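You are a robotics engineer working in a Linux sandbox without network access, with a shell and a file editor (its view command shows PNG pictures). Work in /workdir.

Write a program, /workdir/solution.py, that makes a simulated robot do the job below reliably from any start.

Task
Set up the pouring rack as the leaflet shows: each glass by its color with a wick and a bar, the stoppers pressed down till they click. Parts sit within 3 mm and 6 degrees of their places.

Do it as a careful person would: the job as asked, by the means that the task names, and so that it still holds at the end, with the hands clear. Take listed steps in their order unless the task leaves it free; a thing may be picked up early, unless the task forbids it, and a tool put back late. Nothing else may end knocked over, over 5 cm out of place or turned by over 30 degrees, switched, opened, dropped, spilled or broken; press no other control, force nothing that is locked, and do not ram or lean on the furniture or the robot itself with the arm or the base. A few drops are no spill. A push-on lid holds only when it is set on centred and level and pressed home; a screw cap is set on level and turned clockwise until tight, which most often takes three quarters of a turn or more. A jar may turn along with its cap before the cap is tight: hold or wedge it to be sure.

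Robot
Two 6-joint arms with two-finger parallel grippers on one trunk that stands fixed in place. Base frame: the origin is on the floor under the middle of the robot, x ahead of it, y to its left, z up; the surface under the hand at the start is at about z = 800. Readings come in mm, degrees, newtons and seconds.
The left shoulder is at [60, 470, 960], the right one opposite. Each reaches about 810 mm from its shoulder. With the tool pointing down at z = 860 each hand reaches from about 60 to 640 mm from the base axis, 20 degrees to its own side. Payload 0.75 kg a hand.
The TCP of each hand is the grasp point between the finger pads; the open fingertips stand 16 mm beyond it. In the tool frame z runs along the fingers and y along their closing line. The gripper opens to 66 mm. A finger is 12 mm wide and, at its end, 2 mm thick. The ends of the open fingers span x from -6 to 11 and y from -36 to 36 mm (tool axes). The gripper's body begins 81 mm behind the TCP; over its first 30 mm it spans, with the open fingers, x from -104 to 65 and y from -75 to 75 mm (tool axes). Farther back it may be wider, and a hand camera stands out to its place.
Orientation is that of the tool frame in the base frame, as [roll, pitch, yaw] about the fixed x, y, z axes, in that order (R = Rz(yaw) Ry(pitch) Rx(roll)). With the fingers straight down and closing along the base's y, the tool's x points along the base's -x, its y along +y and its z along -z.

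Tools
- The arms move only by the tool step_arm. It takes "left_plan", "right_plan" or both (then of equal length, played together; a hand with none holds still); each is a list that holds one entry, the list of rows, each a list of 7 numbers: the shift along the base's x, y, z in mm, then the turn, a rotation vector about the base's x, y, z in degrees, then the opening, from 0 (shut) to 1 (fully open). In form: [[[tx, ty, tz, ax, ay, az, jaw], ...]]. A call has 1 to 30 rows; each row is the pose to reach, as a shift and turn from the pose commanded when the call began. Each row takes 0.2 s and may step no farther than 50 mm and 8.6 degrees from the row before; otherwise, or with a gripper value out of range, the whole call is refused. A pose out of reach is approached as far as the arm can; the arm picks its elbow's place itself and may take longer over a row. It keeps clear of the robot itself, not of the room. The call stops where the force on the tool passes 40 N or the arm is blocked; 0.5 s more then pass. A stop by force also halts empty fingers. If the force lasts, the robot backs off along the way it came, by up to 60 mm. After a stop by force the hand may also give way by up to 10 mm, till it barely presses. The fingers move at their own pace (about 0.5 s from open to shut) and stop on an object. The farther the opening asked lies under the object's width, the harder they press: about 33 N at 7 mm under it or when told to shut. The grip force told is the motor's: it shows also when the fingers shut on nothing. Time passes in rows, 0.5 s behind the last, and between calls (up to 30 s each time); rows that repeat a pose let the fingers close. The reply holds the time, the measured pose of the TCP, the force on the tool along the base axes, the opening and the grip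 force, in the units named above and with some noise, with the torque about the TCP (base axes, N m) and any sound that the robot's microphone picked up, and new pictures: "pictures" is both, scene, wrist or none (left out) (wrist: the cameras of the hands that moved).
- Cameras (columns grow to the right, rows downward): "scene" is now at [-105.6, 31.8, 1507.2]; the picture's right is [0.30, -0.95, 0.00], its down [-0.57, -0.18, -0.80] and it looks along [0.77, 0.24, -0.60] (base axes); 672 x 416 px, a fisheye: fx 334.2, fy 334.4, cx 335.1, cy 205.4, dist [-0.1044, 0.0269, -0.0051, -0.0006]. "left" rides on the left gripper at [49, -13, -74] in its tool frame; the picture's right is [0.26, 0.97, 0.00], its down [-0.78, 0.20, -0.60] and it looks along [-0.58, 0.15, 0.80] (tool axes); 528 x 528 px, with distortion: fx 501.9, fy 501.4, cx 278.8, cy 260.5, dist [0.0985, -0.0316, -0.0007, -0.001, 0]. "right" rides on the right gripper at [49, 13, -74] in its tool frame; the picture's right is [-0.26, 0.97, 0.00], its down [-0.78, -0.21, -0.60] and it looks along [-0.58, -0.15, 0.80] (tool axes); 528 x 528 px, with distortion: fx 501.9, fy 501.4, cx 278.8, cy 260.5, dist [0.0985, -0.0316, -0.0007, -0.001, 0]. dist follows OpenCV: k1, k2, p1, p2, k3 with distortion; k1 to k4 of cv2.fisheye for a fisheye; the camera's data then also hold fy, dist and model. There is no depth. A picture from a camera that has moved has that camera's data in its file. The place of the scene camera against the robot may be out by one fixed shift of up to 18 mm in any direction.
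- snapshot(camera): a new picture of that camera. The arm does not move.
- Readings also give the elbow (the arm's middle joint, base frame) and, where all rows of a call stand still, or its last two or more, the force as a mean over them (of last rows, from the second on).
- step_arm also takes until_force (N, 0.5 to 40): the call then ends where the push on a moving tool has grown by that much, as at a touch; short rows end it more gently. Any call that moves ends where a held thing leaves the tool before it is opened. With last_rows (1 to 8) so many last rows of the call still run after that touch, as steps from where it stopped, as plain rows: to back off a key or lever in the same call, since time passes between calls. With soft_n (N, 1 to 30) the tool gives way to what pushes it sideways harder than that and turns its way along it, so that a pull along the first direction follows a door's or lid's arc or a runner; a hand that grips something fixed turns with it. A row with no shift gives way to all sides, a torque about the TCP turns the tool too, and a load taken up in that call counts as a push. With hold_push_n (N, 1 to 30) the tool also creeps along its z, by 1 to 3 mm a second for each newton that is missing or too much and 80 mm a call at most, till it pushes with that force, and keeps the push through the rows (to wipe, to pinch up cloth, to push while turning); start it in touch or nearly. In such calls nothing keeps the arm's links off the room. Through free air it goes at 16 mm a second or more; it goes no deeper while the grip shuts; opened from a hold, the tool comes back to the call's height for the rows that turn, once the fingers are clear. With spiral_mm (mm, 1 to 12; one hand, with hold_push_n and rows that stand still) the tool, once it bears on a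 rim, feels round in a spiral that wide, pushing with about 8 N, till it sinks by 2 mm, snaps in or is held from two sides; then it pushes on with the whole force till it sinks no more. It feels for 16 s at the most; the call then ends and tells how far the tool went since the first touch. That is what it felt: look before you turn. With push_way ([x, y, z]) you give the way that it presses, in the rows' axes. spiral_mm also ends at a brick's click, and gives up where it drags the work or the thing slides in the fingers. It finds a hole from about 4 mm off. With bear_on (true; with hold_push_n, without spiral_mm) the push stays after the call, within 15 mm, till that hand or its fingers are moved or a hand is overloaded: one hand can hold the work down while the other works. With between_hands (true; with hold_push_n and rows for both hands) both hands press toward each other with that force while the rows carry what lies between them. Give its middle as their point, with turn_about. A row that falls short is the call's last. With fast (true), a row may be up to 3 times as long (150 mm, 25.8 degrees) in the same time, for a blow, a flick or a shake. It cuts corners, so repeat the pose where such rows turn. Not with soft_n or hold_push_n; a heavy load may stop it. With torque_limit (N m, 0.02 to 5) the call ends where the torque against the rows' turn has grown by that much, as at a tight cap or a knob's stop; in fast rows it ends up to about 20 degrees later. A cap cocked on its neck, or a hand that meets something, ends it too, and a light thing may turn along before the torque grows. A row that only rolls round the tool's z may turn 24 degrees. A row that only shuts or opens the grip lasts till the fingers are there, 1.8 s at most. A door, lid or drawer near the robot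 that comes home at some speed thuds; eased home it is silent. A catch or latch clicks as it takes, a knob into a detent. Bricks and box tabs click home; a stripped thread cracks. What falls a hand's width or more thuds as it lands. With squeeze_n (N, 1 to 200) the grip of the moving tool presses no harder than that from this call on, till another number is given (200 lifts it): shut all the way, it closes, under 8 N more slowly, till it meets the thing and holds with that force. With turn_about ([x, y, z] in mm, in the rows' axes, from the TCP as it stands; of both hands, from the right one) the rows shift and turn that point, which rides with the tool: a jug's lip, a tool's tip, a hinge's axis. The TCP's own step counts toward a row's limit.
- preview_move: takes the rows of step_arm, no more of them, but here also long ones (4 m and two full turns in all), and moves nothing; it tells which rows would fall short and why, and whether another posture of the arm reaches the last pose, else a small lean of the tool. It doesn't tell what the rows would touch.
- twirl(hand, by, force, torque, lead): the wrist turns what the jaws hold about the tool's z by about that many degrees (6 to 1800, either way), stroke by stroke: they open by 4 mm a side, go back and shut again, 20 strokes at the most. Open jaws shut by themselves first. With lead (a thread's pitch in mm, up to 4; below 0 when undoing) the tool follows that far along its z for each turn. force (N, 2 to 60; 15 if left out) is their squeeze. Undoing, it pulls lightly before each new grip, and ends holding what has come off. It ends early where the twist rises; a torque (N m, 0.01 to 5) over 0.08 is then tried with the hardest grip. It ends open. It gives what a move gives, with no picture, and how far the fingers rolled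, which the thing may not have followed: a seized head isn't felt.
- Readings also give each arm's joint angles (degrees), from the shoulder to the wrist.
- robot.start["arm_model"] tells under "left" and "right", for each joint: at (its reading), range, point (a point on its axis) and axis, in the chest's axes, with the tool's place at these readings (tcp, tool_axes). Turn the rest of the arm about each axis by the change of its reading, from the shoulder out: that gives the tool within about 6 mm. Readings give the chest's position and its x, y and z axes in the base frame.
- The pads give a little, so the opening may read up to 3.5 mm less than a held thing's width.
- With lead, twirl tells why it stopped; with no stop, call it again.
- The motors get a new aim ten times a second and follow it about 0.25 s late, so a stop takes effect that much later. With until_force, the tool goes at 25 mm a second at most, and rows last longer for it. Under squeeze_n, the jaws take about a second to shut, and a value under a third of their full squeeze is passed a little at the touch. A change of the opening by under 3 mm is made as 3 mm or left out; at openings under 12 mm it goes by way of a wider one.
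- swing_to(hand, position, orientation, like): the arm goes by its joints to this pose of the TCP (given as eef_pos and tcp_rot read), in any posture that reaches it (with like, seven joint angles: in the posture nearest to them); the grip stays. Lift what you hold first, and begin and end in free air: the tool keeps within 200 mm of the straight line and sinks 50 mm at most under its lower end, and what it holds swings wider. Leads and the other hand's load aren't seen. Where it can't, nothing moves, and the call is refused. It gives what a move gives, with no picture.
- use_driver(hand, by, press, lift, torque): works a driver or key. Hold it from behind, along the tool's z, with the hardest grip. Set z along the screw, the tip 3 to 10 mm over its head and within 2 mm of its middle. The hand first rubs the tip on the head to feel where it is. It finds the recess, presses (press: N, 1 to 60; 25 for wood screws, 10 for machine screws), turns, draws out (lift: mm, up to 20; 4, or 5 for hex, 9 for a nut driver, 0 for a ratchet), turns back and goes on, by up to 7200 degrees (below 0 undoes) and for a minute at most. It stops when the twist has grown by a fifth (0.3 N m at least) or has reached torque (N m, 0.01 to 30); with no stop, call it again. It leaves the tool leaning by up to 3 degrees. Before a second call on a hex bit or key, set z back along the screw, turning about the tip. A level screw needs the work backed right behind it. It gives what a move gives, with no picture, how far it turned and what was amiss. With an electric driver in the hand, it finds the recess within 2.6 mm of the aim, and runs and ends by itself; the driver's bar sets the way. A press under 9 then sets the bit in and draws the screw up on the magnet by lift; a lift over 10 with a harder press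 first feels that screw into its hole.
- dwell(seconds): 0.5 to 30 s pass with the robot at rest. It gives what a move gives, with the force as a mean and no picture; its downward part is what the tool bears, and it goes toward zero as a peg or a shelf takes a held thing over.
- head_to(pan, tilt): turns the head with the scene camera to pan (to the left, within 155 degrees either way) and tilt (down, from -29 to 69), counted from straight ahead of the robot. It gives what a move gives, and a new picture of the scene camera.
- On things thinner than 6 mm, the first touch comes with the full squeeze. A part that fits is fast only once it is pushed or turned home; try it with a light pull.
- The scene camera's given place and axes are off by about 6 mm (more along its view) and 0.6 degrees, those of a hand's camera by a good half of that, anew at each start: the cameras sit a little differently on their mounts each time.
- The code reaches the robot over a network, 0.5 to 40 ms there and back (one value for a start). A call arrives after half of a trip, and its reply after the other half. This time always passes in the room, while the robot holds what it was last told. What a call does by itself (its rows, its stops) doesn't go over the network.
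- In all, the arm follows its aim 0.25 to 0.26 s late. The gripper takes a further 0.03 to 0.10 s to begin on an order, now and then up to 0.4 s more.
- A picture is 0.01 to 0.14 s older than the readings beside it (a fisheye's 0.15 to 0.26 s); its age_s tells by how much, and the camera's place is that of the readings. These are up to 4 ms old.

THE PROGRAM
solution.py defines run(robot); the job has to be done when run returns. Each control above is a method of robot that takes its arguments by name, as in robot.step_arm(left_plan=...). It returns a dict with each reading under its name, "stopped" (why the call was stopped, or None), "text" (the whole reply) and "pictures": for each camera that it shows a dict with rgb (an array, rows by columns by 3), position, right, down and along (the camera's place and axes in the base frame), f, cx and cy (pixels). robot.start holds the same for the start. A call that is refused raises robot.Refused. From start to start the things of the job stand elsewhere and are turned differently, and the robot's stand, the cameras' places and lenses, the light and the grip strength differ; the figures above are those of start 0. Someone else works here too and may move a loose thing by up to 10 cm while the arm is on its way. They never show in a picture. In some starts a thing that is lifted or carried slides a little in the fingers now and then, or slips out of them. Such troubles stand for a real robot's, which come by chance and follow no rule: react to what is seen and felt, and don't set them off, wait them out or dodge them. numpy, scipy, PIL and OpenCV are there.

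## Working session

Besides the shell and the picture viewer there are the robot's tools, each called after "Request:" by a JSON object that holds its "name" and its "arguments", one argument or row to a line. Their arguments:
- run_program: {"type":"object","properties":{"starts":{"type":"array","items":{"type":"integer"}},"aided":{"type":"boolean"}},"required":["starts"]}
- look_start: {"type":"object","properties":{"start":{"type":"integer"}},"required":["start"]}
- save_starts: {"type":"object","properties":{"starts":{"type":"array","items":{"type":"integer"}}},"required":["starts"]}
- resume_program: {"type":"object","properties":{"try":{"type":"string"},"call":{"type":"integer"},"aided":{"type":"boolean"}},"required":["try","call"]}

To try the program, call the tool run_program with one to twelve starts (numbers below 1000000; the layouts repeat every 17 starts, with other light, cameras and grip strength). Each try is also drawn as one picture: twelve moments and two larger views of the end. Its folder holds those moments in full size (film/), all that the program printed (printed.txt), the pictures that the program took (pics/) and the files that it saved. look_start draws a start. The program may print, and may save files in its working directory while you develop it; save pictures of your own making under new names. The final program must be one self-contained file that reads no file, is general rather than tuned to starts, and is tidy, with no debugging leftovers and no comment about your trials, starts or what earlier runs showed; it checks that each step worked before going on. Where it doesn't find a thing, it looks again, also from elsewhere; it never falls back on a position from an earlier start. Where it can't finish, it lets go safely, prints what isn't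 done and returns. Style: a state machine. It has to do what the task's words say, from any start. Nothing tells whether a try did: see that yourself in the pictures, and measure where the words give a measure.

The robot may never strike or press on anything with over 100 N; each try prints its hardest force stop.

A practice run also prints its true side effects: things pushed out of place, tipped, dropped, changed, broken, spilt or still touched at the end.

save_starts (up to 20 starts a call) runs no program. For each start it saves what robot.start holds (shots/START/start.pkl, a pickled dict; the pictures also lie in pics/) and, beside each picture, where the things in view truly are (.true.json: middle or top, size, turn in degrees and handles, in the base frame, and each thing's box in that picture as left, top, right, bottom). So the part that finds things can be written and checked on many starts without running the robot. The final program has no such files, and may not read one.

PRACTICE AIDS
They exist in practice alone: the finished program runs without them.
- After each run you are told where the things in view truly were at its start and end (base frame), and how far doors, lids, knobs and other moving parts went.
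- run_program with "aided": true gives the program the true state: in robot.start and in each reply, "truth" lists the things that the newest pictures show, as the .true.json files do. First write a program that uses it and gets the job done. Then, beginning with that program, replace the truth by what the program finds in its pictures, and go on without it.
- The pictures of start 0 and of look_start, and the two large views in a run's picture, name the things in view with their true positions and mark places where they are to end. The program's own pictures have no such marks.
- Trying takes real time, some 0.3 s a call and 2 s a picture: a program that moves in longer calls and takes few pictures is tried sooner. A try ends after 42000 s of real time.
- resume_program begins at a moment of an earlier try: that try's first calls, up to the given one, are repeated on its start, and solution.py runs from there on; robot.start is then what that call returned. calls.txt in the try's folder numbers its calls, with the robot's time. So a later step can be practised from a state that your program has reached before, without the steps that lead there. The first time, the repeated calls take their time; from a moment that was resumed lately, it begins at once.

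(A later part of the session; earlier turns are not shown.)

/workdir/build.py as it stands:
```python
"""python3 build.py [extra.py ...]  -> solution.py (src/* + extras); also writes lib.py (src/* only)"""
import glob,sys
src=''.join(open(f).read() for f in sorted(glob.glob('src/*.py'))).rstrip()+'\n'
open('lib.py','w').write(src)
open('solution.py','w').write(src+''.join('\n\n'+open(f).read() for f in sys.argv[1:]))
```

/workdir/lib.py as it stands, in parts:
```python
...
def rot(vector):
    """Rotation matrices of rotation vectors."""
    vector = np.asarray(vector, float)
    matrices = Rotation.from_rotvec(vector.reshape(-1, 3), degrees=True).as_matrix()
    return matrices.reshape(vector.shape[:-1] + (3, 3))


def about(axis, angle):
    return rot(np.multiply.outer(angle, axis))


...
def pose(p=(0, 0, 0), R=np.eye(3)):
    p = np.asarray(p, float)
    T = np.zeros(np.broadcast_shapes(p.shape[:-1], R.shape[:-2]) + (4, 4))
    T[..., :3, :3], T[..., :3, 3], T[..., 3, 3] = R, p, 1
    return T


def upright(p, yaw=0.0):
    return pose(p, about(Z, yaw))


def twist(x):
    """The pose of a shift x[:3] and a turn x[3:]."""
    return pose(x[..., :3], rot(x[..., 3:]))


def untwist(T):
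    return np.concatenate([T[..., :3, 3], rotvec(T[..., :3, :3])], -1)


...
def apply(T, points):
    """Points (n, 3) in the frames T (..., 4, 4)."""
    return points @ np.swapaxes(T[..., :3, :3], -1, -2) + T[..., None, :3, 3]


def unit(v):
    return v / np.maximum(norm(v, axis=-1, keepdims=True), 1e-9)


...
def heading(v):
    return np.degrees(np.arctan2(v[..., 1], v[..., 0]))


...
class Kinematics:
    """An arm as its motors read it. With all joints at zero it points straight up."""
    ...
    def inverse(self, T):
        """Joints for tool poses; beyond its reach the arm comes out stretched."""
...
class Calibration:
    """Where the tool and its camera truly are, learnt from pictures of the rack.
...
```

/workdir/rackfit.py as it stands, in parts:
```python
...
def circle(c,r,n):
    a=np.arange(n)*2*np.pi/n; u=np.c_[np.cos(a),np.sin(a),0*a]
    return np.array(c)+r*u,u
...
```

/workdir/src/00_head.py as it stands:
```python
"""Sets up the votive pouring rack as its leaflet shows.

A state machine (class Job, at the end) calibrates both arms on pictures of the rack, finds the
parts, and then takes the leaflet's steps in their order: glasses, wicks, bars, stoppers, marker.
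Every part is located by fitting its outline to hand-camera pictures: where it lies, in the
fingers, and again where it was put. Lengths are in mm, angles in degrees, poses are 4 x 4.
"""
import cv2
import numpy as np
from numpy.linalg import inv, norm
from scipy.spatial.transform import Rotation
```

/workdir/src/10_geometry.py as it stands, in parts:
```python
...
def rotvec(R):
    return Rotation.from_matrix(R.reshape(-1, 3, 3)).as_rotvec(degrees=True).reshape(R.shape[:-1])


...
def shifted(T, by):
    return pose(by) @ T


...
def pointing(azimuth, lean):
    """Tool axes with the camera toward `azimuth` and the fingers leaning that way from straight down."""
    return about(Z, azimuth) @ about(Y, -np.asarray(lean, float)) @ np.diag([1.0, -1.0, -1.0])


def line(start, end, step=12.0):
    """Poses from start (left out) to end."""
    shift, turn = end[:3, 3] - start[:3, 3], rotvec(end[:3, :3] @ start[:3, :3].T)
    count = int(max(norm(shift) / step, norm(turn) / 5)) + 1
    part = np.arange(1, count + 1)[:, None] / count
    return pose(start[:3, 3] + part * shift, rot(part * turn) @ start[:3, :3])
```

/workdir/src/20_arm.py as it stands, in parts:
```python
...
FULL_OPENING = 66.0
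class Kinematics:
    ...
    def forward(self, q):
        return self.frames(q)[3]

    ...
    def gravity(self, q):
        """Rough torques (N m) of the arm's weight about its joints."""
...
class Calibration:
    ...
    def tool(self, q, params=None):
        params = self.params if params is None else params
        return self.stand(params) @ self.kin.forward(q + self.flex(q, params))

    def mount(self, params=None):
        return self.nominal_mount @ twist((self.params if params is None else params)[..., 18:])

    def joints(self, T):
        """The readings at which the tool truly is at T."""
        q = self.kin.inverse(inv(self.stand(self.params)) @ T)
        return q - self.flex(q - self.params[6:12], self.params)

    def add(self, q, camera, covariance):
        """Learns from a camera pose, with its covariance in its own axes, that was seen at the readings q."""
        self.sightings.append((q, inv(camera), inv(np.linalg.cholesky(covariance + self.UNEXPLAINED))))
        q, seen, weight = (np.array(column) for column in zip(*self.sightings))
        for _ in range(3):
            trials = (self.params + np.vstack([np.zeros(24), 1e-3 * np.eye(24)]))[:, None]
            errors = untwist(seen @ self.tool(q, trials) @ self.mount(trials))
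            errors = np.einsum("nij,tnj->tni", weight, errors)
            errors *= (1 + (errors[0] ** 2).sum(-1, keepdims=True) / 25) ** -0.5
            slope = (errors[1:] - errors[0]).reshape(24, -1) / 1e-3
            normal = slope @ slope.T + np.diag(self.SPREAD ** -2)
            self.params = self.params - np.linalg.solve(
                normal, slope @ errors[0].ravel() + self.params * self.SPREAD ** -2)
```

View /workdir/tmp/m.png

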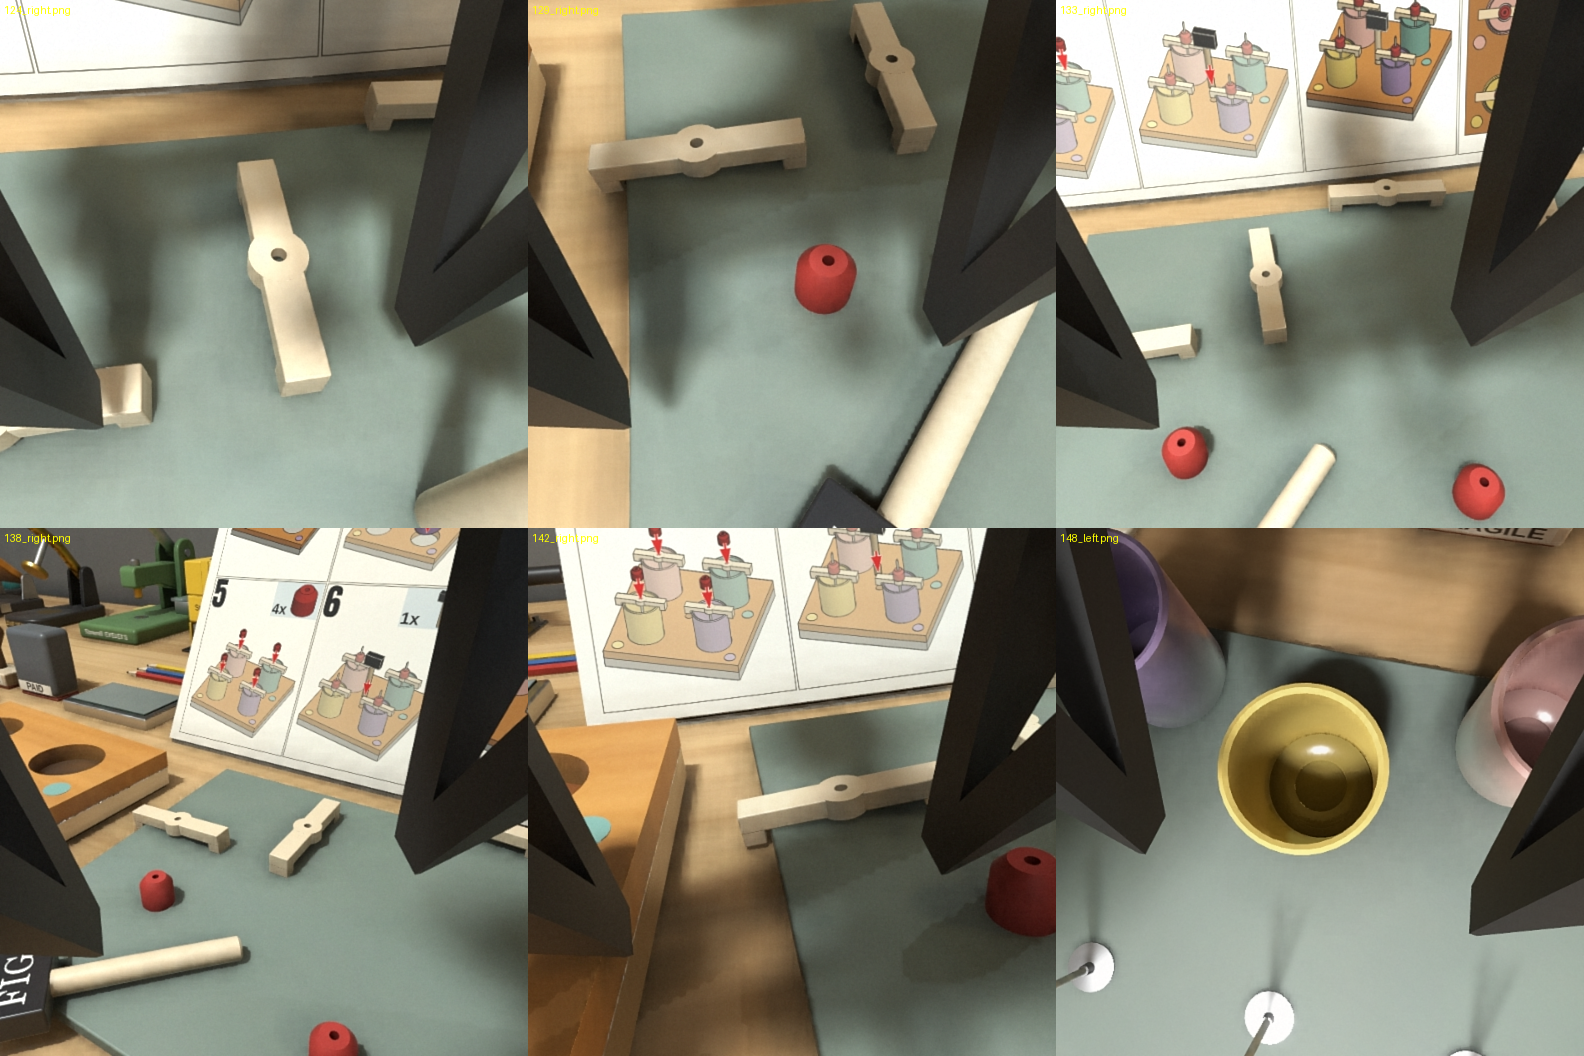

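View /workdir/tmp/m2.png

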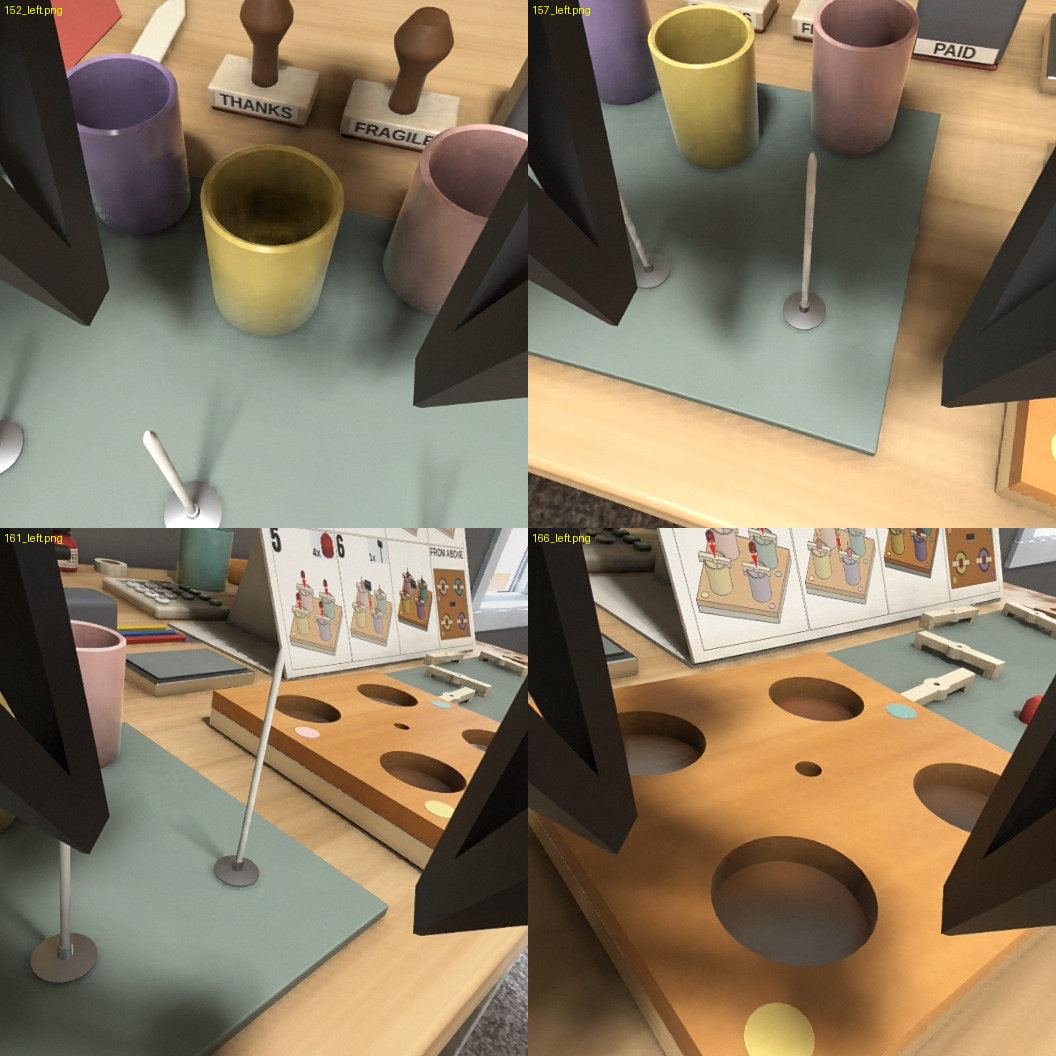

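```bash
cd /workdir && python3 - <<'E'
import re
s=open('src/00_head.py').read()
s=s.replace("from scipy.spatial.transform import Rotation","from scipy.spatial import ConvexHull\nfrom scipy.spatial.transform import Rotation")
s=s.replace("import cv2\n","import itertools\nfrom functools import lru_cache\n\nimport cv2\n")
open('src/00_head.py','w').write(s)
s=open('src/20_arm.py').read()
i=s.index("    def add(self, q, camera, covariance):")
s=s[:i]+'''    def add(self, q, known, seen, covariance):
        """Learns from a thing at a known pose that the camera saw at `seen` (camera axes) at the readings q."""
        self.sightings.append((q, known, inv(seen), inv(np.linalg.cholesky(covariance + self.UNEXPLAINED))))
        q, known, unseen, weight = (np.array(column) for column in zip(*self.sightings))
        for _ in range(3):
            trials = (self.params + np.vstack([np.zeros(24), 1e-3 * np.eye(24)]))[:, None]
            errors = untwist(unseen @ inv(self.tool(q, trials) @ self.mount(trials)) @ known)
            errors = np.einsum("nij,tnj->tni", weight, errors)
            misfit = (errors[0] ** 2).sum(-1, keepdims=True)
            errors *= (1 + misfit / max(25, 4 * np.median(misfit))) ** -0.5
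            slope = (errors[1:] - errors[0]).reshape(24, -1) / 1e-3
            normal = slope @ slope.T + np.diag(self.SPREAD ** -2)
            self.params = self.params - np.linalg.solve(
                normal, slope @ errors[0].ravel() + self.params * self.SPREAD ** -2)
'''
open('src/40_arm.py','w').write(s)
import os; os.remove('src/20_arm.py')
E
cat > src/20_shapes.py <<'E'


# ------------------------------------------------------------------------------------ shapes

class Hull:
    """The convex solid round some corners."""

    def __init__(self, corners):
        self.corners = np.array(corners, float)
        self.planes = np.unique(ConvexHull(self.corners).equations.round(6), axis=0)

    def distance(self, points):
        return (points @ self.planes[:, :3].T + self.planes[:, 3]).max(-1)

    def edges(self, spacing):
        touching = abs(self.corners @ self.planes[:, :3].T + self.planes[:, 3]) < 1e-2
        return np.vstack([segment(self.corners[i], self.corners[j], spacing)
                          for i, j in itertools.combinations(range(len(touching)), 2)
                          if (touching[i] & touching[j]).sum() > 1])

    def flanks(self, spacing, eye=None):
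        return np.zeros((0, 6))


class Taper:
    """An upright cylinder or cone, from radius r0 at height z0 to r1 at z1."""

    def __init__(self, z0, r0, z1, r1, at=(0, 0)):
        self.ends = [(np.r_[at, z0], r0), (np.r_[at, z1], r1)]
        self.middle, self.half = np.r_[at, (z0 + z1) / 2], (z1 - z0) / 2
        self.radius, self.slope = (r0 + r1) / 2, (r1 - r0) / (z1 - z0)

    def distance(self, points):
        x, y, z = np.moveaxis(points - self.middle, -1, 0)
        side = (np.hypot(x, y) - self.radius - self.slope * z) / np.hypot(1, self.slope)
        return np.maximum(side, abs(z) - self.half)

    def edges(self, spacing):
        rings = []
        for centre, radius in self.ends:
            axes = about(Z, np.linspace(0, 360, max(8, int(6.3 * radius / spacing)), endpoint=False))
            rings.append(np.c_[centre + radius * axes[..., 0], axes[..., 1]])
        return np.vstack(rings)

    def flanks(self, spacing, eye=None):
        """Lines up its side: all round, or the two that bound it as seen from `eye`."""
        if eye is None:
            angles = np.linspace(0, 360, max(3, int(6.3 * self.radius / spacing)), endpoint=False)
        else:
            eye = eye - self.middle
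            cosine = (self.radius + self.slope * eye[2]) / max(norm(eye[:2]), 1e-6)
            if abs(cosine) > 0.95:
                return np.zeros((0, 6))
            angles = heading(eye) + np.degrees(np.arccos(cosine)) * np.array([-1, 1])
        return np.vstack([segment(*(centre + radius * out for centre, radius in self.ends), spacing)
                          for out in about(Z, angles)[..., 0]])


def block(xs, ys, zs):
    return Hull(list(itertools.product(xs, ys, zs)))


def segment(a, b, spacing):
    """Rows of a point and the direction of the edge that it lies on."""
    count = max(2, int(norm(b - a) / spacing))
    return np.c_[a + (np.arange(count)[:, None] + 0.5) / count * (b - a), np.tile(unit(b - a), (count, 1))]


class Shape:
    """Solids less holes, with painted marks; its origin is the middle of its underside."""

    def __init__(self, solids, holes=(), marks=(), spacing=2.0):
        self.solids, self.holes, self.spacing = solids, holes, spacing
        edges = np.vstack([piece.edges(spacing) for piece in (*solids, *holes)])
        across = unit(np.cross(edges[:, 3:], [0.36, 0.48, 0.8]))
        turns = rot(np.multiply.outer(np.arange(0, 360, 10), edges[:, 3:]))
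        filled = (self.distance(edges[:, :3] + 0.3 * (turns @ across[..., None])[..., 0]) < 0).mean(0)
        self.creases = np.vstack([edges[(filled > 0.1) & (filled < 0.44)], *marks])
        self.skin = np.vstack([lines(max(spacing, 6))[:, :3] for solid in solids
                               for lines in (solid.edges, solid.flanks)])
        self.centre = (self.skin.min(0) + self.skin.max(0)) / 2
        self.size = norm(self.skin - self.centre, axis=1).max()

    def distance(self, points):
        """At least so far the points are from it; below zero inside."""
        d = np.min([solid.distance(points) for solid in self.solids], 0)
        for hole in self.holes:
            d = np.maximum(d, -hole.distance(points))
        return d

    def hides(self, points, eye, margin):
        """Whether the line from each point to the eye comes nearer to it than `margin`."""
        ways, length = unit(eye - points), norm(eye - points, axis=1)
        along = ((self.centre - points) * ways).sum(1)
        open_ = np.flatnonzero(norm(points + along[:, None] * ways - self.centre, axis=1) < self.size + margin)
        gone, hidden = np.maximum(along - self.size - margin, 0.3), np.zeros(len(points), bool)
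        end = np.minimum(along + self.size + margin, length - 25)
        while len(open_ := open_[gone[open_] < end[open_]]):
            d = self.distance(points[open_] + gone[open_, None] * ways[open_]) - margin
            hidden[open_] = d < 0
            gone[open_] += np.maximum(d, np.minimum(0.3 + 0.2 * gone[open_], 2.0))
            open_ = open_[d >= 0]
        return hidden

    def outline(self, eye):
        """The edges that are seen from `eye`."""
        flanks = np.vstack([solid.flanks(self.spacing, eye) for solid in self.solids])
        edges = np.vstack([self.creases, flanks[abs(self.distance(flanks[:, :3])) < 0.1]])
        endways = abs((unit(eye - edges[:, :3]) * edges[:, 3:]).sum(1)) > 0.985
        return edges[~endways & ~self.hides(edges[:, :3], eye, -0.12)]
E
cat > src/30_vision.py <<'E'


# ------------------------------------------------------------------------------------ vision

def camera_pose(picture):
    u, _, vt = np.linalg.svd(np.c_[picture["right"], picture["down"], picture["along"]])
    return pose(picture["position"], u @ vt)


def sample(image, pixels):
    """The image at pixels (rows, columns, 2)."""
    return cv2.remap(image, pixels.astype(np.float32), None, cv2.INTER_LINEAR, borderMode=cv2.BORDER_REPLICATE)


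class View:
    """A picture, the pose of its camera, and the shapes (with poses) that rode in front of it."""

    def __init__(self, picture, camera, riders=()):
        self.pose, self.riders = camera, list(riders)
        self.rgb = cv2.GaussianBlur(picture["rgb"].astype(np.float32), (0, 0), 0.7)
        self.shade = np.log(self.rgb + 25)
        self.grain = max(float(np.median(norm(self.shade[2:] - self.shade[:-2], axis=-1))), 0.015)
        self.focal = np.array([picture["f"], picture["fy"]])
        self.middle = np.array([picture["cx"], picture["cy"]])
        self.dist, self.fisheye = np.array(picture["dist"]), picture["model"] == "fisheye"

    def project(self, points):
        x, y, z = np.moveaxis((points - self.pose[:3, 3]) @ self.pose[:3, :3], -1, 0)
        x, y, k = x / np.maximum(z, 1), y / np.maximum(z, 1), self.dist
        r2 = x * x + y * y + 1e-12
        if self.fisheye:
            angle = np.arctan(r2 ** 0.5)
            scale = angle * np.polyval([*k[::-1], 1], angle ** 2) / r2 ** 0.5
            return np.stack([x * scale, y * scale], -1) * self.focal + self.middle
        scale = np.polyval([k[4], k[1], k[0], 1], np.minimum(r2, 1.5))
        bent = [x * scale + 2 * k[2] * x * y + k[3] * (r2 + 2 * x * x),
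                y * scale + 2 * k[3] * x * y + k[2] * (r2 + 2 * y * y)]
        return np.stack(bent, -1) * self.focal + self.middle

    def shows(self, points, things=()):
        """Which points are in the picture and not hidden by the riders or the things."""
        pixels = self.project(points)
        shown = ((pixels > 4) & (pixels < np.array(self.rgb.shape[1::-1]) - 5)).all(-1)
        for group, margin in ((self.riders, 1.0), (things, -0.2)):
            for shape, T in group:
                eye = apply(inv(T), self.pose[None, :3, 3])[0]
                shown[shown] = ~shape.hides(apply(inv(T), points[shown]), eye, margin)
        return shown

    def outline(self, shape, T, things):
        edges = shape.outline(apply(inv(T), self.pose[None, :3, 3])[0])
        return edges[self.shows(apply(T, edges[:, :3]), things)]

    def profiles(self, edges, T, offsets):
        """The contrast across each edge at offsets (px) from it, and how far it moves as T is twisted."""
        pixels = self.project(apply(T, edges[:, :3]))
        along = unit(self.project(apply(T, edges[:, :3] + 0.05 * edges[:, 3:])) - pixels)
        across = np.c_[along[:, 1], -along[:, 0]]
        moved = self.project(apply(T @ twist(0.01 * np.eye(6)), edges[:, :3])) - pixels
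        grid = pixels[:, None] + offsets[:, None] * across[:, None]
        steps = [sample(self.shade, grid + (aside * along + across)[:, None])
                 - sample(self.shade, grid + (aside * along - across)[:, None]) for aside in (-2, 0, 2)]
        contrast = norm(np.mean(steps, 0), axis=-1) - 0.7 * norm(np.std(steps, 0), axis=-1)
        return np.maximum(contrast, 0) / (3 * self.grain), (moved * across).sum(-1).T / 0.01


class Fit:
    """The pose at which a shape's edges match those in some views.

    `spread` is how far the guess may be off, along and about its own axes. `matched` is the share
    of the visible edges that were found, `count` their number.
    """

    def __init__(self, shape, guess, spread, views, things=()):
        self.pose, self.views, self.spread = guess, views, np.maximum(spread, 1e-3)
        self.guess, self.matched, self.count = guess, 0.0, 0
        self.covariance = np.diag(self.spread ** 2)
        for stage in (self.search, self.refine):
            self.edges = [view.outline(shape, self.pose, things) for view in views]
            if sum(map(len, self.edges)) < 10:
                return
            stage()

    def profiles(self, offsets, every=1):
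        pairs = [view.profiles(edges[::every], self.pose, offsets)
                 for view, edges in zip(self.views, self.edges) if len(edges)]
        return (np.vstack(column) for column in zip(*pairs))

    def search(self):
        """Narrows a cloud of trial poses down on the best match."""
        draws = np.random.default_rng(0).normal(size=(3000, 6))
        cloud, offsets = np.diag(self.spread ** 2) * 1.7, np.arange(-50.0, 51)
        for _ in range(6):
            contrast, slopes = self.profiles(offsets, sum(map(len, self.edges)) // 200 + 1)
            trials = draws @ np.linalg.cholesky(cloud).T
            shifts = trials @ slopes.T
            blur = np.clip(shifts.std() / 6, 0.7, 4)
            reward = cv2.GaussianBlur(contrast ** 2 / (1 + contrast ** 2), (0, 1), blur)
            scores = reward[np.arange(len(reward)), np.clip(np.rint(shifts) + 50, 0, 100).astype(int)].mean(1)
            strayed = (((untwist(inv(self.guess) @ self.pose) + trials) / self.spread) ** 2).sum(1)
            best = trials[np.argsort(np.log(scores + 1e-6) - 0.008 * strayed)[-30:]]
            self.pose = self.pose @ twist(best[-8:].mean(0))
            cloud = np.cov(best.T) + 0.1 * cloud

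    def refine(self):
        offsets = np.arange(-5, 5.1, 0.5)
        for window in (2.5, 2.0, 1.5, 1.5):
            contrast, slopes = self.profiles(offsets)
            before, peak, after = contrast[:, :-2], contrast[:, 1:-1], contrast[:, 2:]
            weighted = np.sqrt(peak) * (peak >= np.maximum(before, after)) * np.exp(-0.5 * (offsets[1:-1] / window) ** 2)
            pick = np.arange(len(peak)), weighted.argmax(1)
            before, peak, after = before[pick], peak[pick], after[pick]
            found = offsets[1:-1][pick[1]] + 0.25 * np.clip((before - after) / (before - 2 * peak + after - 1e-6), -1, 1)
            trust = peak ** 2 / (1 + peak ** 2) * (weighted[pick] > 0)
            strayed, step = untwist(inv(self.guess) @ self.pose), np.zeros(6)
            for _ in range(5):
                misses = found - slopes @ step
                weights = trust / (1 + (misses / (0.4 * window)) ** 2) ** 2
                self.covariance = inv(slopes.T * weights @ slopes + np.diag(self.spread ** -2))
                step = self.covariance @ (slopes.T @ (weights * found) - strayed * self.spread ** -2)
            self.pose = self.pose @ twist(step)
        hits = (abs(misses) < 1.2) & (trust > 0.35)
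        self.matched, self.count = hits.mean(), int(hits.sum())
E
cat > src/25_parts.py <<'E'


TABLE, MAT = 800.0, 808.0
RACK_TOP, RACK_FLOOR = 28.0, 16.0
SEATS = {"teal": (48, -48), "pink": (48, 48), "purple": (-48, -48), "yellow": (-48, 48)}
DOTS = {"teal": (17, -79), "pink": (17, 79), "purple": (-79, -79), "yellow": (-79, 79)}

RACK = Shape([block((-95, 95), (-95, 95), (0, RACK_TOP))],
             [Taper(RACK_FLOOR, 24.8, RACK_TOP, 24.8, at) for at in SEATS.values()]
             + [Taper(RACK_FLOOR, 5.4, RACK_TOP, 5.4)], spacing=4)
E
cat > tmp/t1.py <<'E'
import sys; sys.path.insert(0,'/workdir')
from lib import *
import pickle,time
np.set_printoptions(suppress=True,linewidth=200,precision=2)
print(len(RACK.creases))
E
python3 build.py && python3 tmp/t1.py
```

```text
568
```

```bash
cd /workdir && cat >> src/30_vision.py <<'E'


def scan(view, shape, height, levels, centre, reach, yaws=(0,), step=1.5, count=1):
    """Upright poses, best first, at which the shape's edges at `height` match the view.

    The search covers a square that reaches so far from `centre`, with the shape standing on each of the levels.
    """
    face = shape.creases[abs(shape.creases[:, 2] - height) < 0.1]
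    rim = int(abs(face[:, :2]).max() * 1.42 / step) + 2
    cells = int(reach / step)
    offsets = np.arange(-cells - rim, cells + rim + 1) * step
    ground = np.stack(np.meshgrid(centre[0] + offsets, centre[1] + offsets, 0.0, indexing="ij"), -1)[:, :, 0]
    trials, scores = list(itertools.product(levels, yaws)), []
    for level in levels:
        pixels = view.project(ground + (level + height) * Z)
        flat = sample(view.shade, pixels)
        slope = (cv2.Sobel(flat, cv2.CV_32F, 0, 1) + 1j * cv2.Sobel(flat, cv2.CV_32F, 1, 0)) / 4
        field = (slope ** 2).sum(-1) / ((abs(slope) ** 2).sum(-1) + (4 * view.grain) ** 2)
        field *= ((pixels > 3) & (pixels < np.array(view.rgb.shape[1::-1]) - 4)).all(-1)
        field = cv2.GaussianBlur(np.dstack([field.real, field.imag]).astype(np.float32), (0, 0), 0.6)
        for yaw in yaws:
            R = about(Z, yaw)
            i, j, _ = np.rint(face[:, :3] @ R.T / step + rim).astype(int).T
            doubled = 2 * np.radians(heading(face[:, 3:] @ R.T) + 90)
            stencil = np.zeros((2 * rim + 1, 2 * rim + 1, 2), np.float32)
            np.add.at(stencil, (i, j), np.c_[np.cos(doubled), np.sin(doubled)] / len(face))
            scores.append(cv2.matchTemplate(field, stencil, cv2.TM_CCORR))
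    best, which, poses = np.max(scores, 0), np.argmax(scores, 0), []
    for _ in range(count):
        i, j = np.unravel_index(best.argmax(), best.shape)
        level, yaw = trials[which[i, j]]
        poses.append((best[i, j], upright(ground[i + rim, j + rim] + level * Z, yaw)))
        cv2.circle(best, (int(j), int(i)), int(0.5 * rim), -1.0, -1)
    return poses
E
python3 - <<'E'
s=open('/workdir/src/25_parts.py').read()
s=s.replace("+ [Taper(RACK_FLOOR, 5.4, RACK_TOP, 5.4)], spacing=4)","+ [Taper(RACK_FLOOR, 5.4, RACK_TOP, 5.4)],\n             [ring(np.r_[at, RACK_TOP], 8, 2.5) for at in DOTS.values()], spacing=4)")
open('/workdir/src/25_parts.py','w').write(s)
s=open('/workdir/src/20_shapes.py').read()
old=s[s.index("        rings = []\n"):s.index("    def flanks(self, spacing, eye=None):\n        \"\"\"Lines")]
s=s.replace(old,"        return np.vstack([ring(centre, radius, spacing) for centre, radius in self.ends])\n\n")
s=s.replace("class Shape:","""def ring(centre, radius, spacing):
    axes = about(Z, np.linspace(0, 360, max(10, int(6.3 * radius / spacing)), endpoint=False))
    return np.c_[centre + radius * axes[..., 0], axes[..., 1]]


class Shape:""")
open('/workdir/src/20_shapes.py','w').write(s)
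E
cat > dv.py <<'E'
"""dev drawing helpers"""
import sys; sys.path.insert(0,'/workdir')
from lib import *
import pickle,time
np.set_printoptions(suppress=True,linewidth=200,precision=2)
def load(run):
    import glob
    return pickle.load(open(glob.glob(f'/workdir/runs/{run}*/log.pkl')[0],'rb'))
def draw(view,items,zoom=1,crop=None,things=(),text=None,flip=False):
    im=np.clip(view.rgb,0,255).astype(np.uint8); o=np.zeros(2)
    if crop is not None:
        c,h=crop; o=np.rint(np.array(c)-h); im=cv2.warpAffine(im,np.float32([[1,0,-o[0]],[0,1,-o[1]]]),(2*h,2*h))
    im=cv2.resize(im,None,fx=zoom,fy=zoom,interpolation=cv2.INTER_CUBIC)
    cols=[(255,0,255),(0,255,0),(0,200,255),(255,255,0)]
    for k,(shape,T) in enumerate(items):
        e=view.outline(shape,T,things) if isinstance(shape,Shape) else shape
        if len(e)==0: continue
        for p in (view.project(apply(T,e[:,:3]))-o+.5)*zoom-.5:
            if abs(p).max()<1e4: cv2.circle(im,(int(p[0]*16),int(p[1]*16)),14,cols[k%4],-1,cv2.LINE_AA,4)
    if flip: im=np.ascontiguousarray(im[::-1,::-1])
    if text: cv2.putText(im,text,(4,14),0,.45,(255,255,0),1,cv2.LINE_AA)
    return im
def sheet(ims,out,cols=3):
    h=max(i.shape[0] for i in ims);w=max(i.shape[1] for i in ims); rows=(len(ims)+cols-1)//cols
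    S=np.zeros((rows*h,min(cols,len(ims))*w,3),np.uint8)
    for k,i in enumerate(ims): S[k//cols*h:k//cols*h+i.shape[0],k%cols*w:k%cols*w+i.shape[1]]=i
    cv2.imwrite(out,S[...,::-1])
E
cat > tmp/t1.py <<'E'
import sys; sys.path.insert(0,'/workdir')
from dv import *
L=load('005'); st=L[0][1]
K={h:Kinematics(st['arm_model'][h],np.array(st['chest position'])) for h in('left','right')}
cal={}
for h in K:
    m=st['arm_model'][h]; u,_,vt=np.linalg.svd(np.array(m['tool_axes']).T); T=pose(np.array(m['tcp'])+st['chest position'],u@vt)
    cal[h]=Calibration(K[h],inv(T)@camera_pose(st['pictures'][h]))
rack=upright([430,-30,800]); ims=[]
for t,r,cm in L:
    if t!='cal': continue
    h=list(r['pictures'])[0]; p=r['pictures'][h]; c=cal[h]; n=len(c.sightings)
    if n>=14: continue
    q=K[h].inverse(camera_pose(p)@inv(c.nominal_mount)); t0=time.time()
    v=View(p,c.tool(q)@c.mount()); g=rack
    if n<3: sc,g=scan(v,RACK,RACK_TOP,800+np.arange(-30,31,10),rack[:2,3],50,np.arange(-6,7,3),2.5)[0]
    t1=time.time()
    f=Fit(RACK,g,np.array([4,4,6,2,2,2]),[v]); t2=time.time()
    c.add(q,rack,inv(v.pose)@f.pose,f.covariance)
    print(h,n,'%.2f %d'%(f.matched,f.count),untwist(inv(rack)@f.pose),np.sqrt(np.diag(f.covariance)),'%.2f %.2f %.2f'%(t1-t0,t2-t1,time.time()-t2),'%.3f'%v.grain)
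    if n<3: ims.append(draw(v,[(RACK,f.pose)]))
for h in cal: print(cal[h].params.reshape(4,6))
sheet(ims,'tmp/m.png')
E
python3 build.py && python3 tmp/t1.py
```

```text
right 0 0.83 391 [-3.93  6.57  6.68  2.21  0.43 -0.93] [0.06 0.11 0.15 0.08 0.08 0.04] 0.12 0.09 0.00 0.016
right 1 0.92 456 [-0.2   1.01 -0.42 -0.28  0.2  -0.17] [0.13 0.06 0.18 0.11 0.09 0.05] 0.10 0.08 0.00 0.022
right 2 0.80 395 [-0.13 -0.5   0.21  0.31  0.01  0.14] [0.08 0.24 0.18 0.06 0.08 0.06] 0.11 0.08 0.00 0.020
right 3 0.91 392 [ 0.24  0.08  0.49 -0.08  0.1   0.06] [0.09 0.08 0.18 0.12 0.12 0.04] 0.01 0.06 0.00 0.021
right 4 0.80 395 [ 0.09  0.55 -0.54  0.05 -0.01 -0.03] [0.2  0.08 0.19 0.09 0.08 0.06] 0.01 0.08 0.00 0.028
right 5 0.89 431 [-0.52  0.19  0.29  0.    0.09  0.17] [0.07 0.09 0.15 0.09 0.1  0.04] 0.01 0.07 0.00 0.019
right 6 0.85 398 [ 0.48  0.07  0.03  0.01 -0.11 -0.11] [0.19 0.06 0.14 0.07 0.06 0.06] 0.01 0.07 0.00 0.028
right 7 0.88 354 [ 0.07 -0.24  0.4  -0.02  0.04  0.08] [0.05 0.04 0.09 0.1  0.07 0.03] 0.01 0.05 0.00 0.018
right 8 0.96 349 [ 0.2  -0.13  0.41 -0.03 -0.05  0.03] [0.12 0.05 0.12 0.07 0.07 0.04] 0.01 0.08 0.00 0.023
right 9 0.83 413 [-0.13  0.21 -0.17  0.05 -0.03  0.16] [0.06 0.14 0.17 0.08 0.1  0.05] 0.01 0.07 0.00 0.019
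right 10 0.89 482 [ 0.25  0.06 -0.36  0.04 -0.07 -0.02] [0.06 0.07 0.13 0.08 0.07 0.03] 0.01 0.08 0.00 0.019
right 11 0.87 391 [ 0.04  0.2   0.39  0.04 -0.02 -0.07] [0.1  0.05 0.1  0.06 0.05 0.04] 0.01 0.06 0.00 0.027
right 12 0.81 401 [-0.24  0.33 -0.3   0.05  0.09  0.11] [0.06 0.12 0.16 0.07 0.1  0.05] 0.01 0.07 0.00 0.019
right 13 0.93 391 [ 0.03 -0.09 -0.2  -0.07  0.08 -0.01] [0.06 0.06 0.12 0.08 0.08 0.03] 0.01 0.06 0.00 0.019
left 0 0.91 451 [-14.88 -11.66   5.79  -2.38   1.82  -1.09] [0.06 0.09 0.14 0.08 0.08 0.04] 0.11 0.07 0.00 0.016
left 1 0.97 479 [ 1.45  3.02  3.07 -0.28 -0.26  0.35] [0.07 0.19 0.14 0.05 0.06 0.05] 0.10 0.07 0.00 0.018
left 2 0.94 466 [ 0.57  1.34  0.95 -0.    0.01 -0.04] [0.06 0.15 0.16 0.07 0.09 0.05] 0.11 0.07 0.00 0.015
left 3 0.90 471 [ 1.34  1.04  0.6   0.12 -0.14  0.23] [0.07 0.05 0.11 0.07 0.07 0.03] 0.01 0.07 0.00 0.017
left 4 0.88 383 [-0.71 -0.97  0.53 -0.34  0.08 -0.1 ] [0.06 0.08 0.11 0.06 0.07 0.04] 0.01 0.06 0.00 0.017
left 5 0.77 378 [-2.08 -1.43 -0.46 -0.13 -0.19 -0.  ] [0.09 0.05 0.1  0.07 0.06 0.05] 0.01 0.06 0.00 0.021
left 6 0.87 475 [-0.25  0.37 -0.44  0.32 -0.09 -0.02] [0.11 0.16 0.14 0.06 0.06 0.04] 0.01 0.08 0.00 0.018
left 7 0.89 419 [ 0.04 -0.25  0.12 -0.18  0.04 -0.04] [0.06 0.12 0.16 0.08 0.09 0.04] 0.01 0.06 0.00 0.015
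left 8 0.92 423 [ 0.25 -0.23 -0.09  0.02  0.01  0.05] [0.06 0.14 0.14 0.06 0.07 0.04] 0.01 0.06 0.00 0.015
left 9 0.86 385 [-0.14  0.1  -0.02 -0.01  0.04  0.03] [0.11 0.05 0.12 0.08 0.07 0.04] 0.01 0.06 0.00 0.019
left 10 0.92 457 [-0.02 -0.29  0.05 -0.06 -0.1  -0.08] [0.05 0.15 0.12 0.05 0.07 0.05] 0.01 0.06 0.00 0.015
left 11 0.90 441 [ 0.29  1.05 -0.26  0.06  0.06  0.12] [0.06 0.15 0.15 0.06 0.08 0.05] 0.01 0.06 0.00 0.015
left 12 0.78 399 [ 0.94 -0.33 -0.08 -0.01 -0.12  0.07] [0.07 0.1  0.13 0.07 0.06 0.03] 0.01 0.07 0.00 0.017
left 13 0.90 446 [-0.25 -0.11  0.35 -0.03 -0.01 -0.05] [0.06 0.21 0.11 0.05 0.06 0.06] 0.01 0.06 0.00 0.015
[[ 4.21 -1.61  2.08  0.57  0.41 -0.65]
 [-0.   -0.18 -0.21  2.54  1.1  -1.2 ]
 [ 0.   -0.03  0.09 -0.07  0.1  -0.  ]
 [ 1.1  -1.71  4.98  0.04  0.17  0.07]]
[[ 2.83  1.28  3.06 -0.36 -0.02  0.47]
 [ 0.    0.36  0.08 -1.86  0.85 -0.14]
 [ 0.   -0.02 -0.07  0.1   0.17  0.  ]
 [-1.49 -0.14  2.95  0.03  0.21  0.17]]
```

```bash
cd /workdir && cat >> src/40_arm.py <<'E'


class Trouble(Exception):
    """A step did not go as planned."""


class Arm:
    """Moves one arm to true poses, making up for its sag and for the friction in its joints."""

    SAG = np.array([0, 0.16, 0.2, 0.4, 0.4, 0])
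    FRICTION = np.array([0.17, 0.8, 0.6, 0.25, 0.3, 0.4])

    def __init__(self, robot, side):
        self.robot, self.side = robot, side
        model, chest = robot.start["arm_model"][side], np.array(robot.start["chest position"])
        tool = pose(model["tcp"] + chest, Rotation.from_matrix(np.transpose(model["tool_axes"])).as_matrix())
        self.kin = Kinematics(model, chest)
        self.cal = Calibration(self.kin, inv(tool) @ camera_pose(robot.start["pictures"][side]))
        self.play = np.zeros(6)
        self.opening = FULL_OPENING
        self.load = None
        self.read(robot.start)

    def read(self, reply):
        R = Rotation.from_euler("xyz", reply[self.side + "_tcp_rot"], degrees=True).as_matrix()
        self.q = self.kin.inverse(pose(reply[self.side + "_eef_pos"], R))
        self.width = reply[self.side + "_grip_width"]
        self.force = np.array(reply[self.side + "_wrist_force"])

    @property
    def tool(self):
        return self.cal.tool(self.q)

    def aim(self, q, play):
        """The pose to command for the joints to get to q, coming from the side that `play` tells."""
        return self.kin.forward(q - self.SAG * self.kin.gravity(q) + self.FRICTION * play)

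    def command(self, rows, rest, **options):
        rows = [[*map(float, row), self.opening / FULL_OPENING] for row in [*rows, *[rows[-1]] * rest]]
        reply = self.robot.step_arm(**{self.side + "_plan": [rows]}, **options)
        self.read(reply)
        return reply

    def follow(self, path, step=45.0):
        """Goes through a list of joint readings."""
        aims, previous = [self.aim(self.q, self.play)], self.q
        for q in path:
            self.play = np.clip(self.play + (q - previous) / 0.05, -1, 1)
            aims.extend(line(aims[-1], self.aim(q, self.play), step, 8.3))
            previous = q
        for first in range(0, len(aims) - 1, 20):
            origin, poses = aims[first], np.array(aims[first + 1:first + 21])
            rows = np.c_[poses[:, :3, 3] - origin[:3, 3], rotvec(poses[:, :3, :3] @ origin[:3, :3].T)]
            reply = self.command(rows, rest=2 * (first + 21 >= len(aims)))
            if reply["stopped"]:
                raise Trouble(f"the {self.side} arm stopped: {reply['stopped']}")

    def glide(self, T, step=12.0):
        self.follow(self.cal.joints(line(self.tool, T, step)))

    def grip(self, opening, **options):
        self.opening = opening
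        self.command([np.zeros(6)], rest=2, **options)

    def look(self):
        picture = self.robot.snapshot(camera=self.side)["pictures"][self.side]
        self.q = self.kin.inverse(camera_pose(picture) @ inv(self.cal.nominal_mount))
        return View(picture, self.tool @ self.cal.mount())
E
python3 - <<'E'
s=open('/workdir/src/10_geometry.py').read()
s=s.replace('def line(start, end, step=12.0):','def line(start, end, step=12.0, swing=5.0):').replace("norm(turn) / 5)","norm(turn) / swing)")
open('/workdir/src/10_geometry.py','w').write(s)
E
cat > rec.py <<'E'
import pickle
class Rec:
    """dev: records all replies"""
    def __init__(s,robot):
        s.robot=robot; s.start=robot.start; s.Refused=robot.Refused; s.log=[('start',{},dict(robot.start),'')]; s.tag=''
    def __getattr__(s,name):
        f=getattr(s.robot,name)
        def call(**kw):
            r=f(**kw); s.log.append((name,kw,dict(r),s.tag)); return r
        return call
    def save(s): pickle.dump(s.log,open('log.pkl','wb'))
E
cat > exp.py <<'E'
np.set_printoptions(suppress=True,linewidth=200,precision=2)
def run(robot):
    R=Rec(robot)
    try: go(R)
    finally: R.save()
def jmove(a,T):
    q1=a.cal.joints(T); n=int(max(abs(q1-a.q)/np.array([3.5,3.5,3.5,5,5,6])))+1
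    err=norm(a.cal.tool(q1)[:3,3]-T[:3,3])
    if err>2 or abs(q1[5])>172 or q1[4]>122 or abs(q1[3])>170: print('cannot',q1,err); return False
    a.follow(a.q+(q1-a.q)*np.arange(1,n+1)[:,None]/n); return True
def viewpose(a,target,dist,az,lean):
    az+=heading(np.array(target)-a.kin.shoulder)
    R=pointing(az,lean); ax=R@a.cal.mount()[:3,2]
    return pose(np.array(target)-(dist-90)*ax,R)
def settle(a,T,tol=.6,n=6):
    es=[]
    for i in range(n):
        e=norm(a.tool[:3,3]-T[:3,3]); es.append(e)
        if e<tol: break
        a.glide(T)
    print('settle',np.array(es),untwist(inv(T)@a.tool))
VIEWS=[(280,180,-10),(240,120,0),(260,90,25),(240,35,35),(200,40,15),(200,-35,35),(260,-90,20),(220,-130,5),(200,180,-25),(220,180,15)]
def calibrate(R,a,rack):
    for k,(d,az,lean) in enumerate(VIEWS):
        T=viewpose(a,rack[:3,3]+[0,0,28],d+20,az,lean)
        if not jmove(a,T): continue
        R.tag='cal'; v=a.look(); g=rack; R.tag=''
        if k<3: sc,g=scan(v,RACK,RACK_TOP,800+np.arange(-30,31,10),rack[:2,3],50,heading(rack[:3,0])+np.arange(-6,7,3),2.5)[0]
        f=Fit(RACK,g,np.array([4,4,6,2,2,2]),[v]); e=untwist(inv(T)@a.tool)
        if f.matched>.5: a.cal.add(a.q,rack,inv(v.pose)@f.pose,f.covariance)
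        print(a.side,k,'%.2f'%f.matched,untwist(inv(rack)@f.pose),'arrive',e)
def snap(R,a,tag):
    R.tag=tag; v=a.look(); R.tag=''; R.log[-1][2]['cam']=v.pose; R.log[-1][2]['tool']=a.tool; R.log[-1][2]['width']=a.width; return v
def go(R):
    tr=R.start['truth']; get=lambda n:[t for t in tr if t['name']==n]
    t=get('pouring rack')[0]; rack=upright([*t['centre'][:2],800],t['yaw']+90)
    l,r=Arm(R,'left'),Arm(R,'right')
    park={'left':pose([230,430,1100],pointing(180,0)),'right':pose([230,-430,1100],pointing(180,0))}
    jmove(l,park['left']); jmove(r,park['right'])
    R.head_to(pan=0,tilt=48)
    calibrate(R,r,rack)
    jmove(r,viewpose(r,[412,20,828],220,180,0))
    for w in (50,35,20,10,0,66):
        r.grip(w); snap(R,r,'finger')
    for tg,name,d in (([489,-362,820],'bar',150),([316,-324,815],'stopper',150),([411,-228,880],'marker',150),([560,-250,900],'leaflet',280)):
        for az,lean in ((180,-10),(110,0),(30,30),(-40,30),(-110,0)) if name!='leaflet' else ((180,-25),(140,-20),(-140,-20)):
            T=viewpose(r,tg,d,az,lean)
            if name=='bar' and az in(110,-110): continue
            jmove(r,shifted(r.tool,[0,0,max(0,980-r.tool[2,3])]))
            if jmove(r,shifted(T,[0,0,max(0,980-T[2,3])])):
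                r.glide(T); settle(r,T); snap(R,r,name)
    jmove(r,shifted(r.tool,[0,0,50]));jmove(r,park['right'])
    calibrate(R,l,rack)
    for tg,name,d in (([468,289,860],'glass',160),([374,210,860],'wick',170)):
        for az,lean in ((180,-30),(180,-10),(110,0),(30,35),(-110,0)):
            T=viewpose(l,tg,d,az,lean)
            if name=='glass' and lean==-30: T=viewpose(l,tg,240,az,lean)
            jmove(l,shifted(l.tool,[0,0,max(0,980-l.tool[2,3])]))
            if jmove(l,shifted(T,[0,0,max(0,980-T[2,3])])):
                l.glide(T); settle(l,T); snap(R,l,name)
E
python3 - <<'E'
import json
print(json.load(open('/workdir/shots/0/pics/000_scene.true.json')))
E
python3 build.py rec.py exp.py
```

```text
{'time_s': 0.0, 'things': [{'name': 'pouring rack', 'centre': [412.0, 20.0, 814.0], 'size': [190.0, 190.0, 28.0], 'yaw': -94.0, 'tilt': 0, 'foot_top_z': [800.0, 828.0], 'box': [355, 270, 444, 354]}, {'name': 'pink votive glass', 'centre': [501.0, 218.0, 841.0], 'size': [50.0, 50.0, 65.0], 'yaw': -75.0, 'tilt': 0, 'foot_top_z': [808.0, 873.0], 'box': [334, 250, 347, 279]}, {'name': 'wick bar', 'centre': [448.0, -131.0, 811.0], 'size': [68.0, 16.0, 12.0], 'yaw': -94.0, 'tilt': 6, 'foot_top_z': [801.0, 821.0], 'box': [444, 302, 470, 315]}, {'name': 'teal votive glass', 'centre': [503.0, 462.0, 841.0], 'size': [50.0, 50.0, 65.0], 'yaw': 114.0, 'tilt': 0, 'foot_top_z': [808.0, 873.0], 'box': [250, 233, 268, 259]}, {'name': 'votive wick', 'centre': [372.0, 366.0, 857.0], 'size': [20.0, 20.0, 99.0], 'yaw': -89.0, 'tilt': 0, 'foot_top_z': [808.0, 907.0], 'box': [266, 269, 275, 297]}, {'name': 'wick bar', 'centre': [475.0, -205.0, 814.0], 'size': [68.0, 16.0, 12.0], 'yaw': 0.0, 'tilt': 0, 'foot_top_z': [808.0, 820.0], 'box': [479, 293, 487, 316]}, {'name': 'yellow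 votive glass', 'centre': [468.0, 289.0, 841.0], 'size': [50.0, 50.0, 65.0], 'yaw': -89.0, 'tilt': 0, 'foot_top_z': [808.0, 873.0], 'box': [300, 253, 319, 281]}, {'name': 'votive wick', 'centre': [373.0, 288.0, 857.0], 'size': [20.0, 20.0, 99.0], 'yaw': -89.0, 'tilt': 0, 'foot_top_z': [808.0, 907.0], 'box': [294, 277, 302, 304]}, {'name': 'wick bar', 'centre': [530.0, -283.0, 814.0], 'size': [68.0, 16.0, 12.0], 'yaw': -95.0, 'tilt': 0, 'foot_top_z': [808.0, 820.0]}, {'name': 'purple votive glass', 'centre': [501.0, 365.0, 841.0], 'size': [50.0, 50.0, 65.0], 'yaw': -116.0, 'tilt': 0, 'foot_top_z': [808.0, 873.0], 'box': [279, 239, 299, 267]}, {'name': 'votive wick', 'centre': [374.0, 210.0, 857.0], 'size': [20.0, 20.0, 99.0], 'yaw': -89.0, 'tilt': 0, 'foot_top_z': [808.0, 907.0]}, {'name': 'wick bar', 'centre': [489.0, -362.0, 814.0], 'size': [68.0, 16.0, 12.0], 'yaw': -18.0, 'tilt': 0, 'foot_top_z': [808.0, 820.0], 'box': [524, 296, 533, 317]}, {'name': 'scent marker', 'centre': [411.0, -228.0, 857.0], 'size': [34.0, 12.0, 99.0], 'yaw': 51.0, 'tilt': 0, 'foot_top_z': [808.0, 907.0], 'box': [487, 300, 508, 326]}, {'name': 'wick stopper', 'centre': [394.0, -164.0, 815.0], 'size': [16.0, 16.0, 15.0], 'yaw': 47.0, 'tilt': 0, 'foot_top_z': [808.0, 823.0]}, {'name': 'wick stopper', 'centre': [362.0, -270.0, 815.0], 'size': [16.0, 16.0, 15.0], 'yaw': -132.0, 'tilt': 0, 'foot_top_z': [808.0, 823.0], 'box': [500, 335, 508, 343]}, {'name': 'wick stopper', 'centre': [316.0, -324.0, 807.0], 'size': [16.0, 16.0, 15.0], 'yaw': -59.0, 'tilt': 0, 'foot_top_z': [800.0, 815.0], 'box': [515, 352, 523, 361]}]}
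```

```bash
cd /workdir && sed -i "s/T=viewpose(l,tg,240,az,lean)/T=viewpose(l,[468,289,885],240,az,lean)/" exp.py && python3 build.py rec.py exp.py
```

```text
(no output)
```

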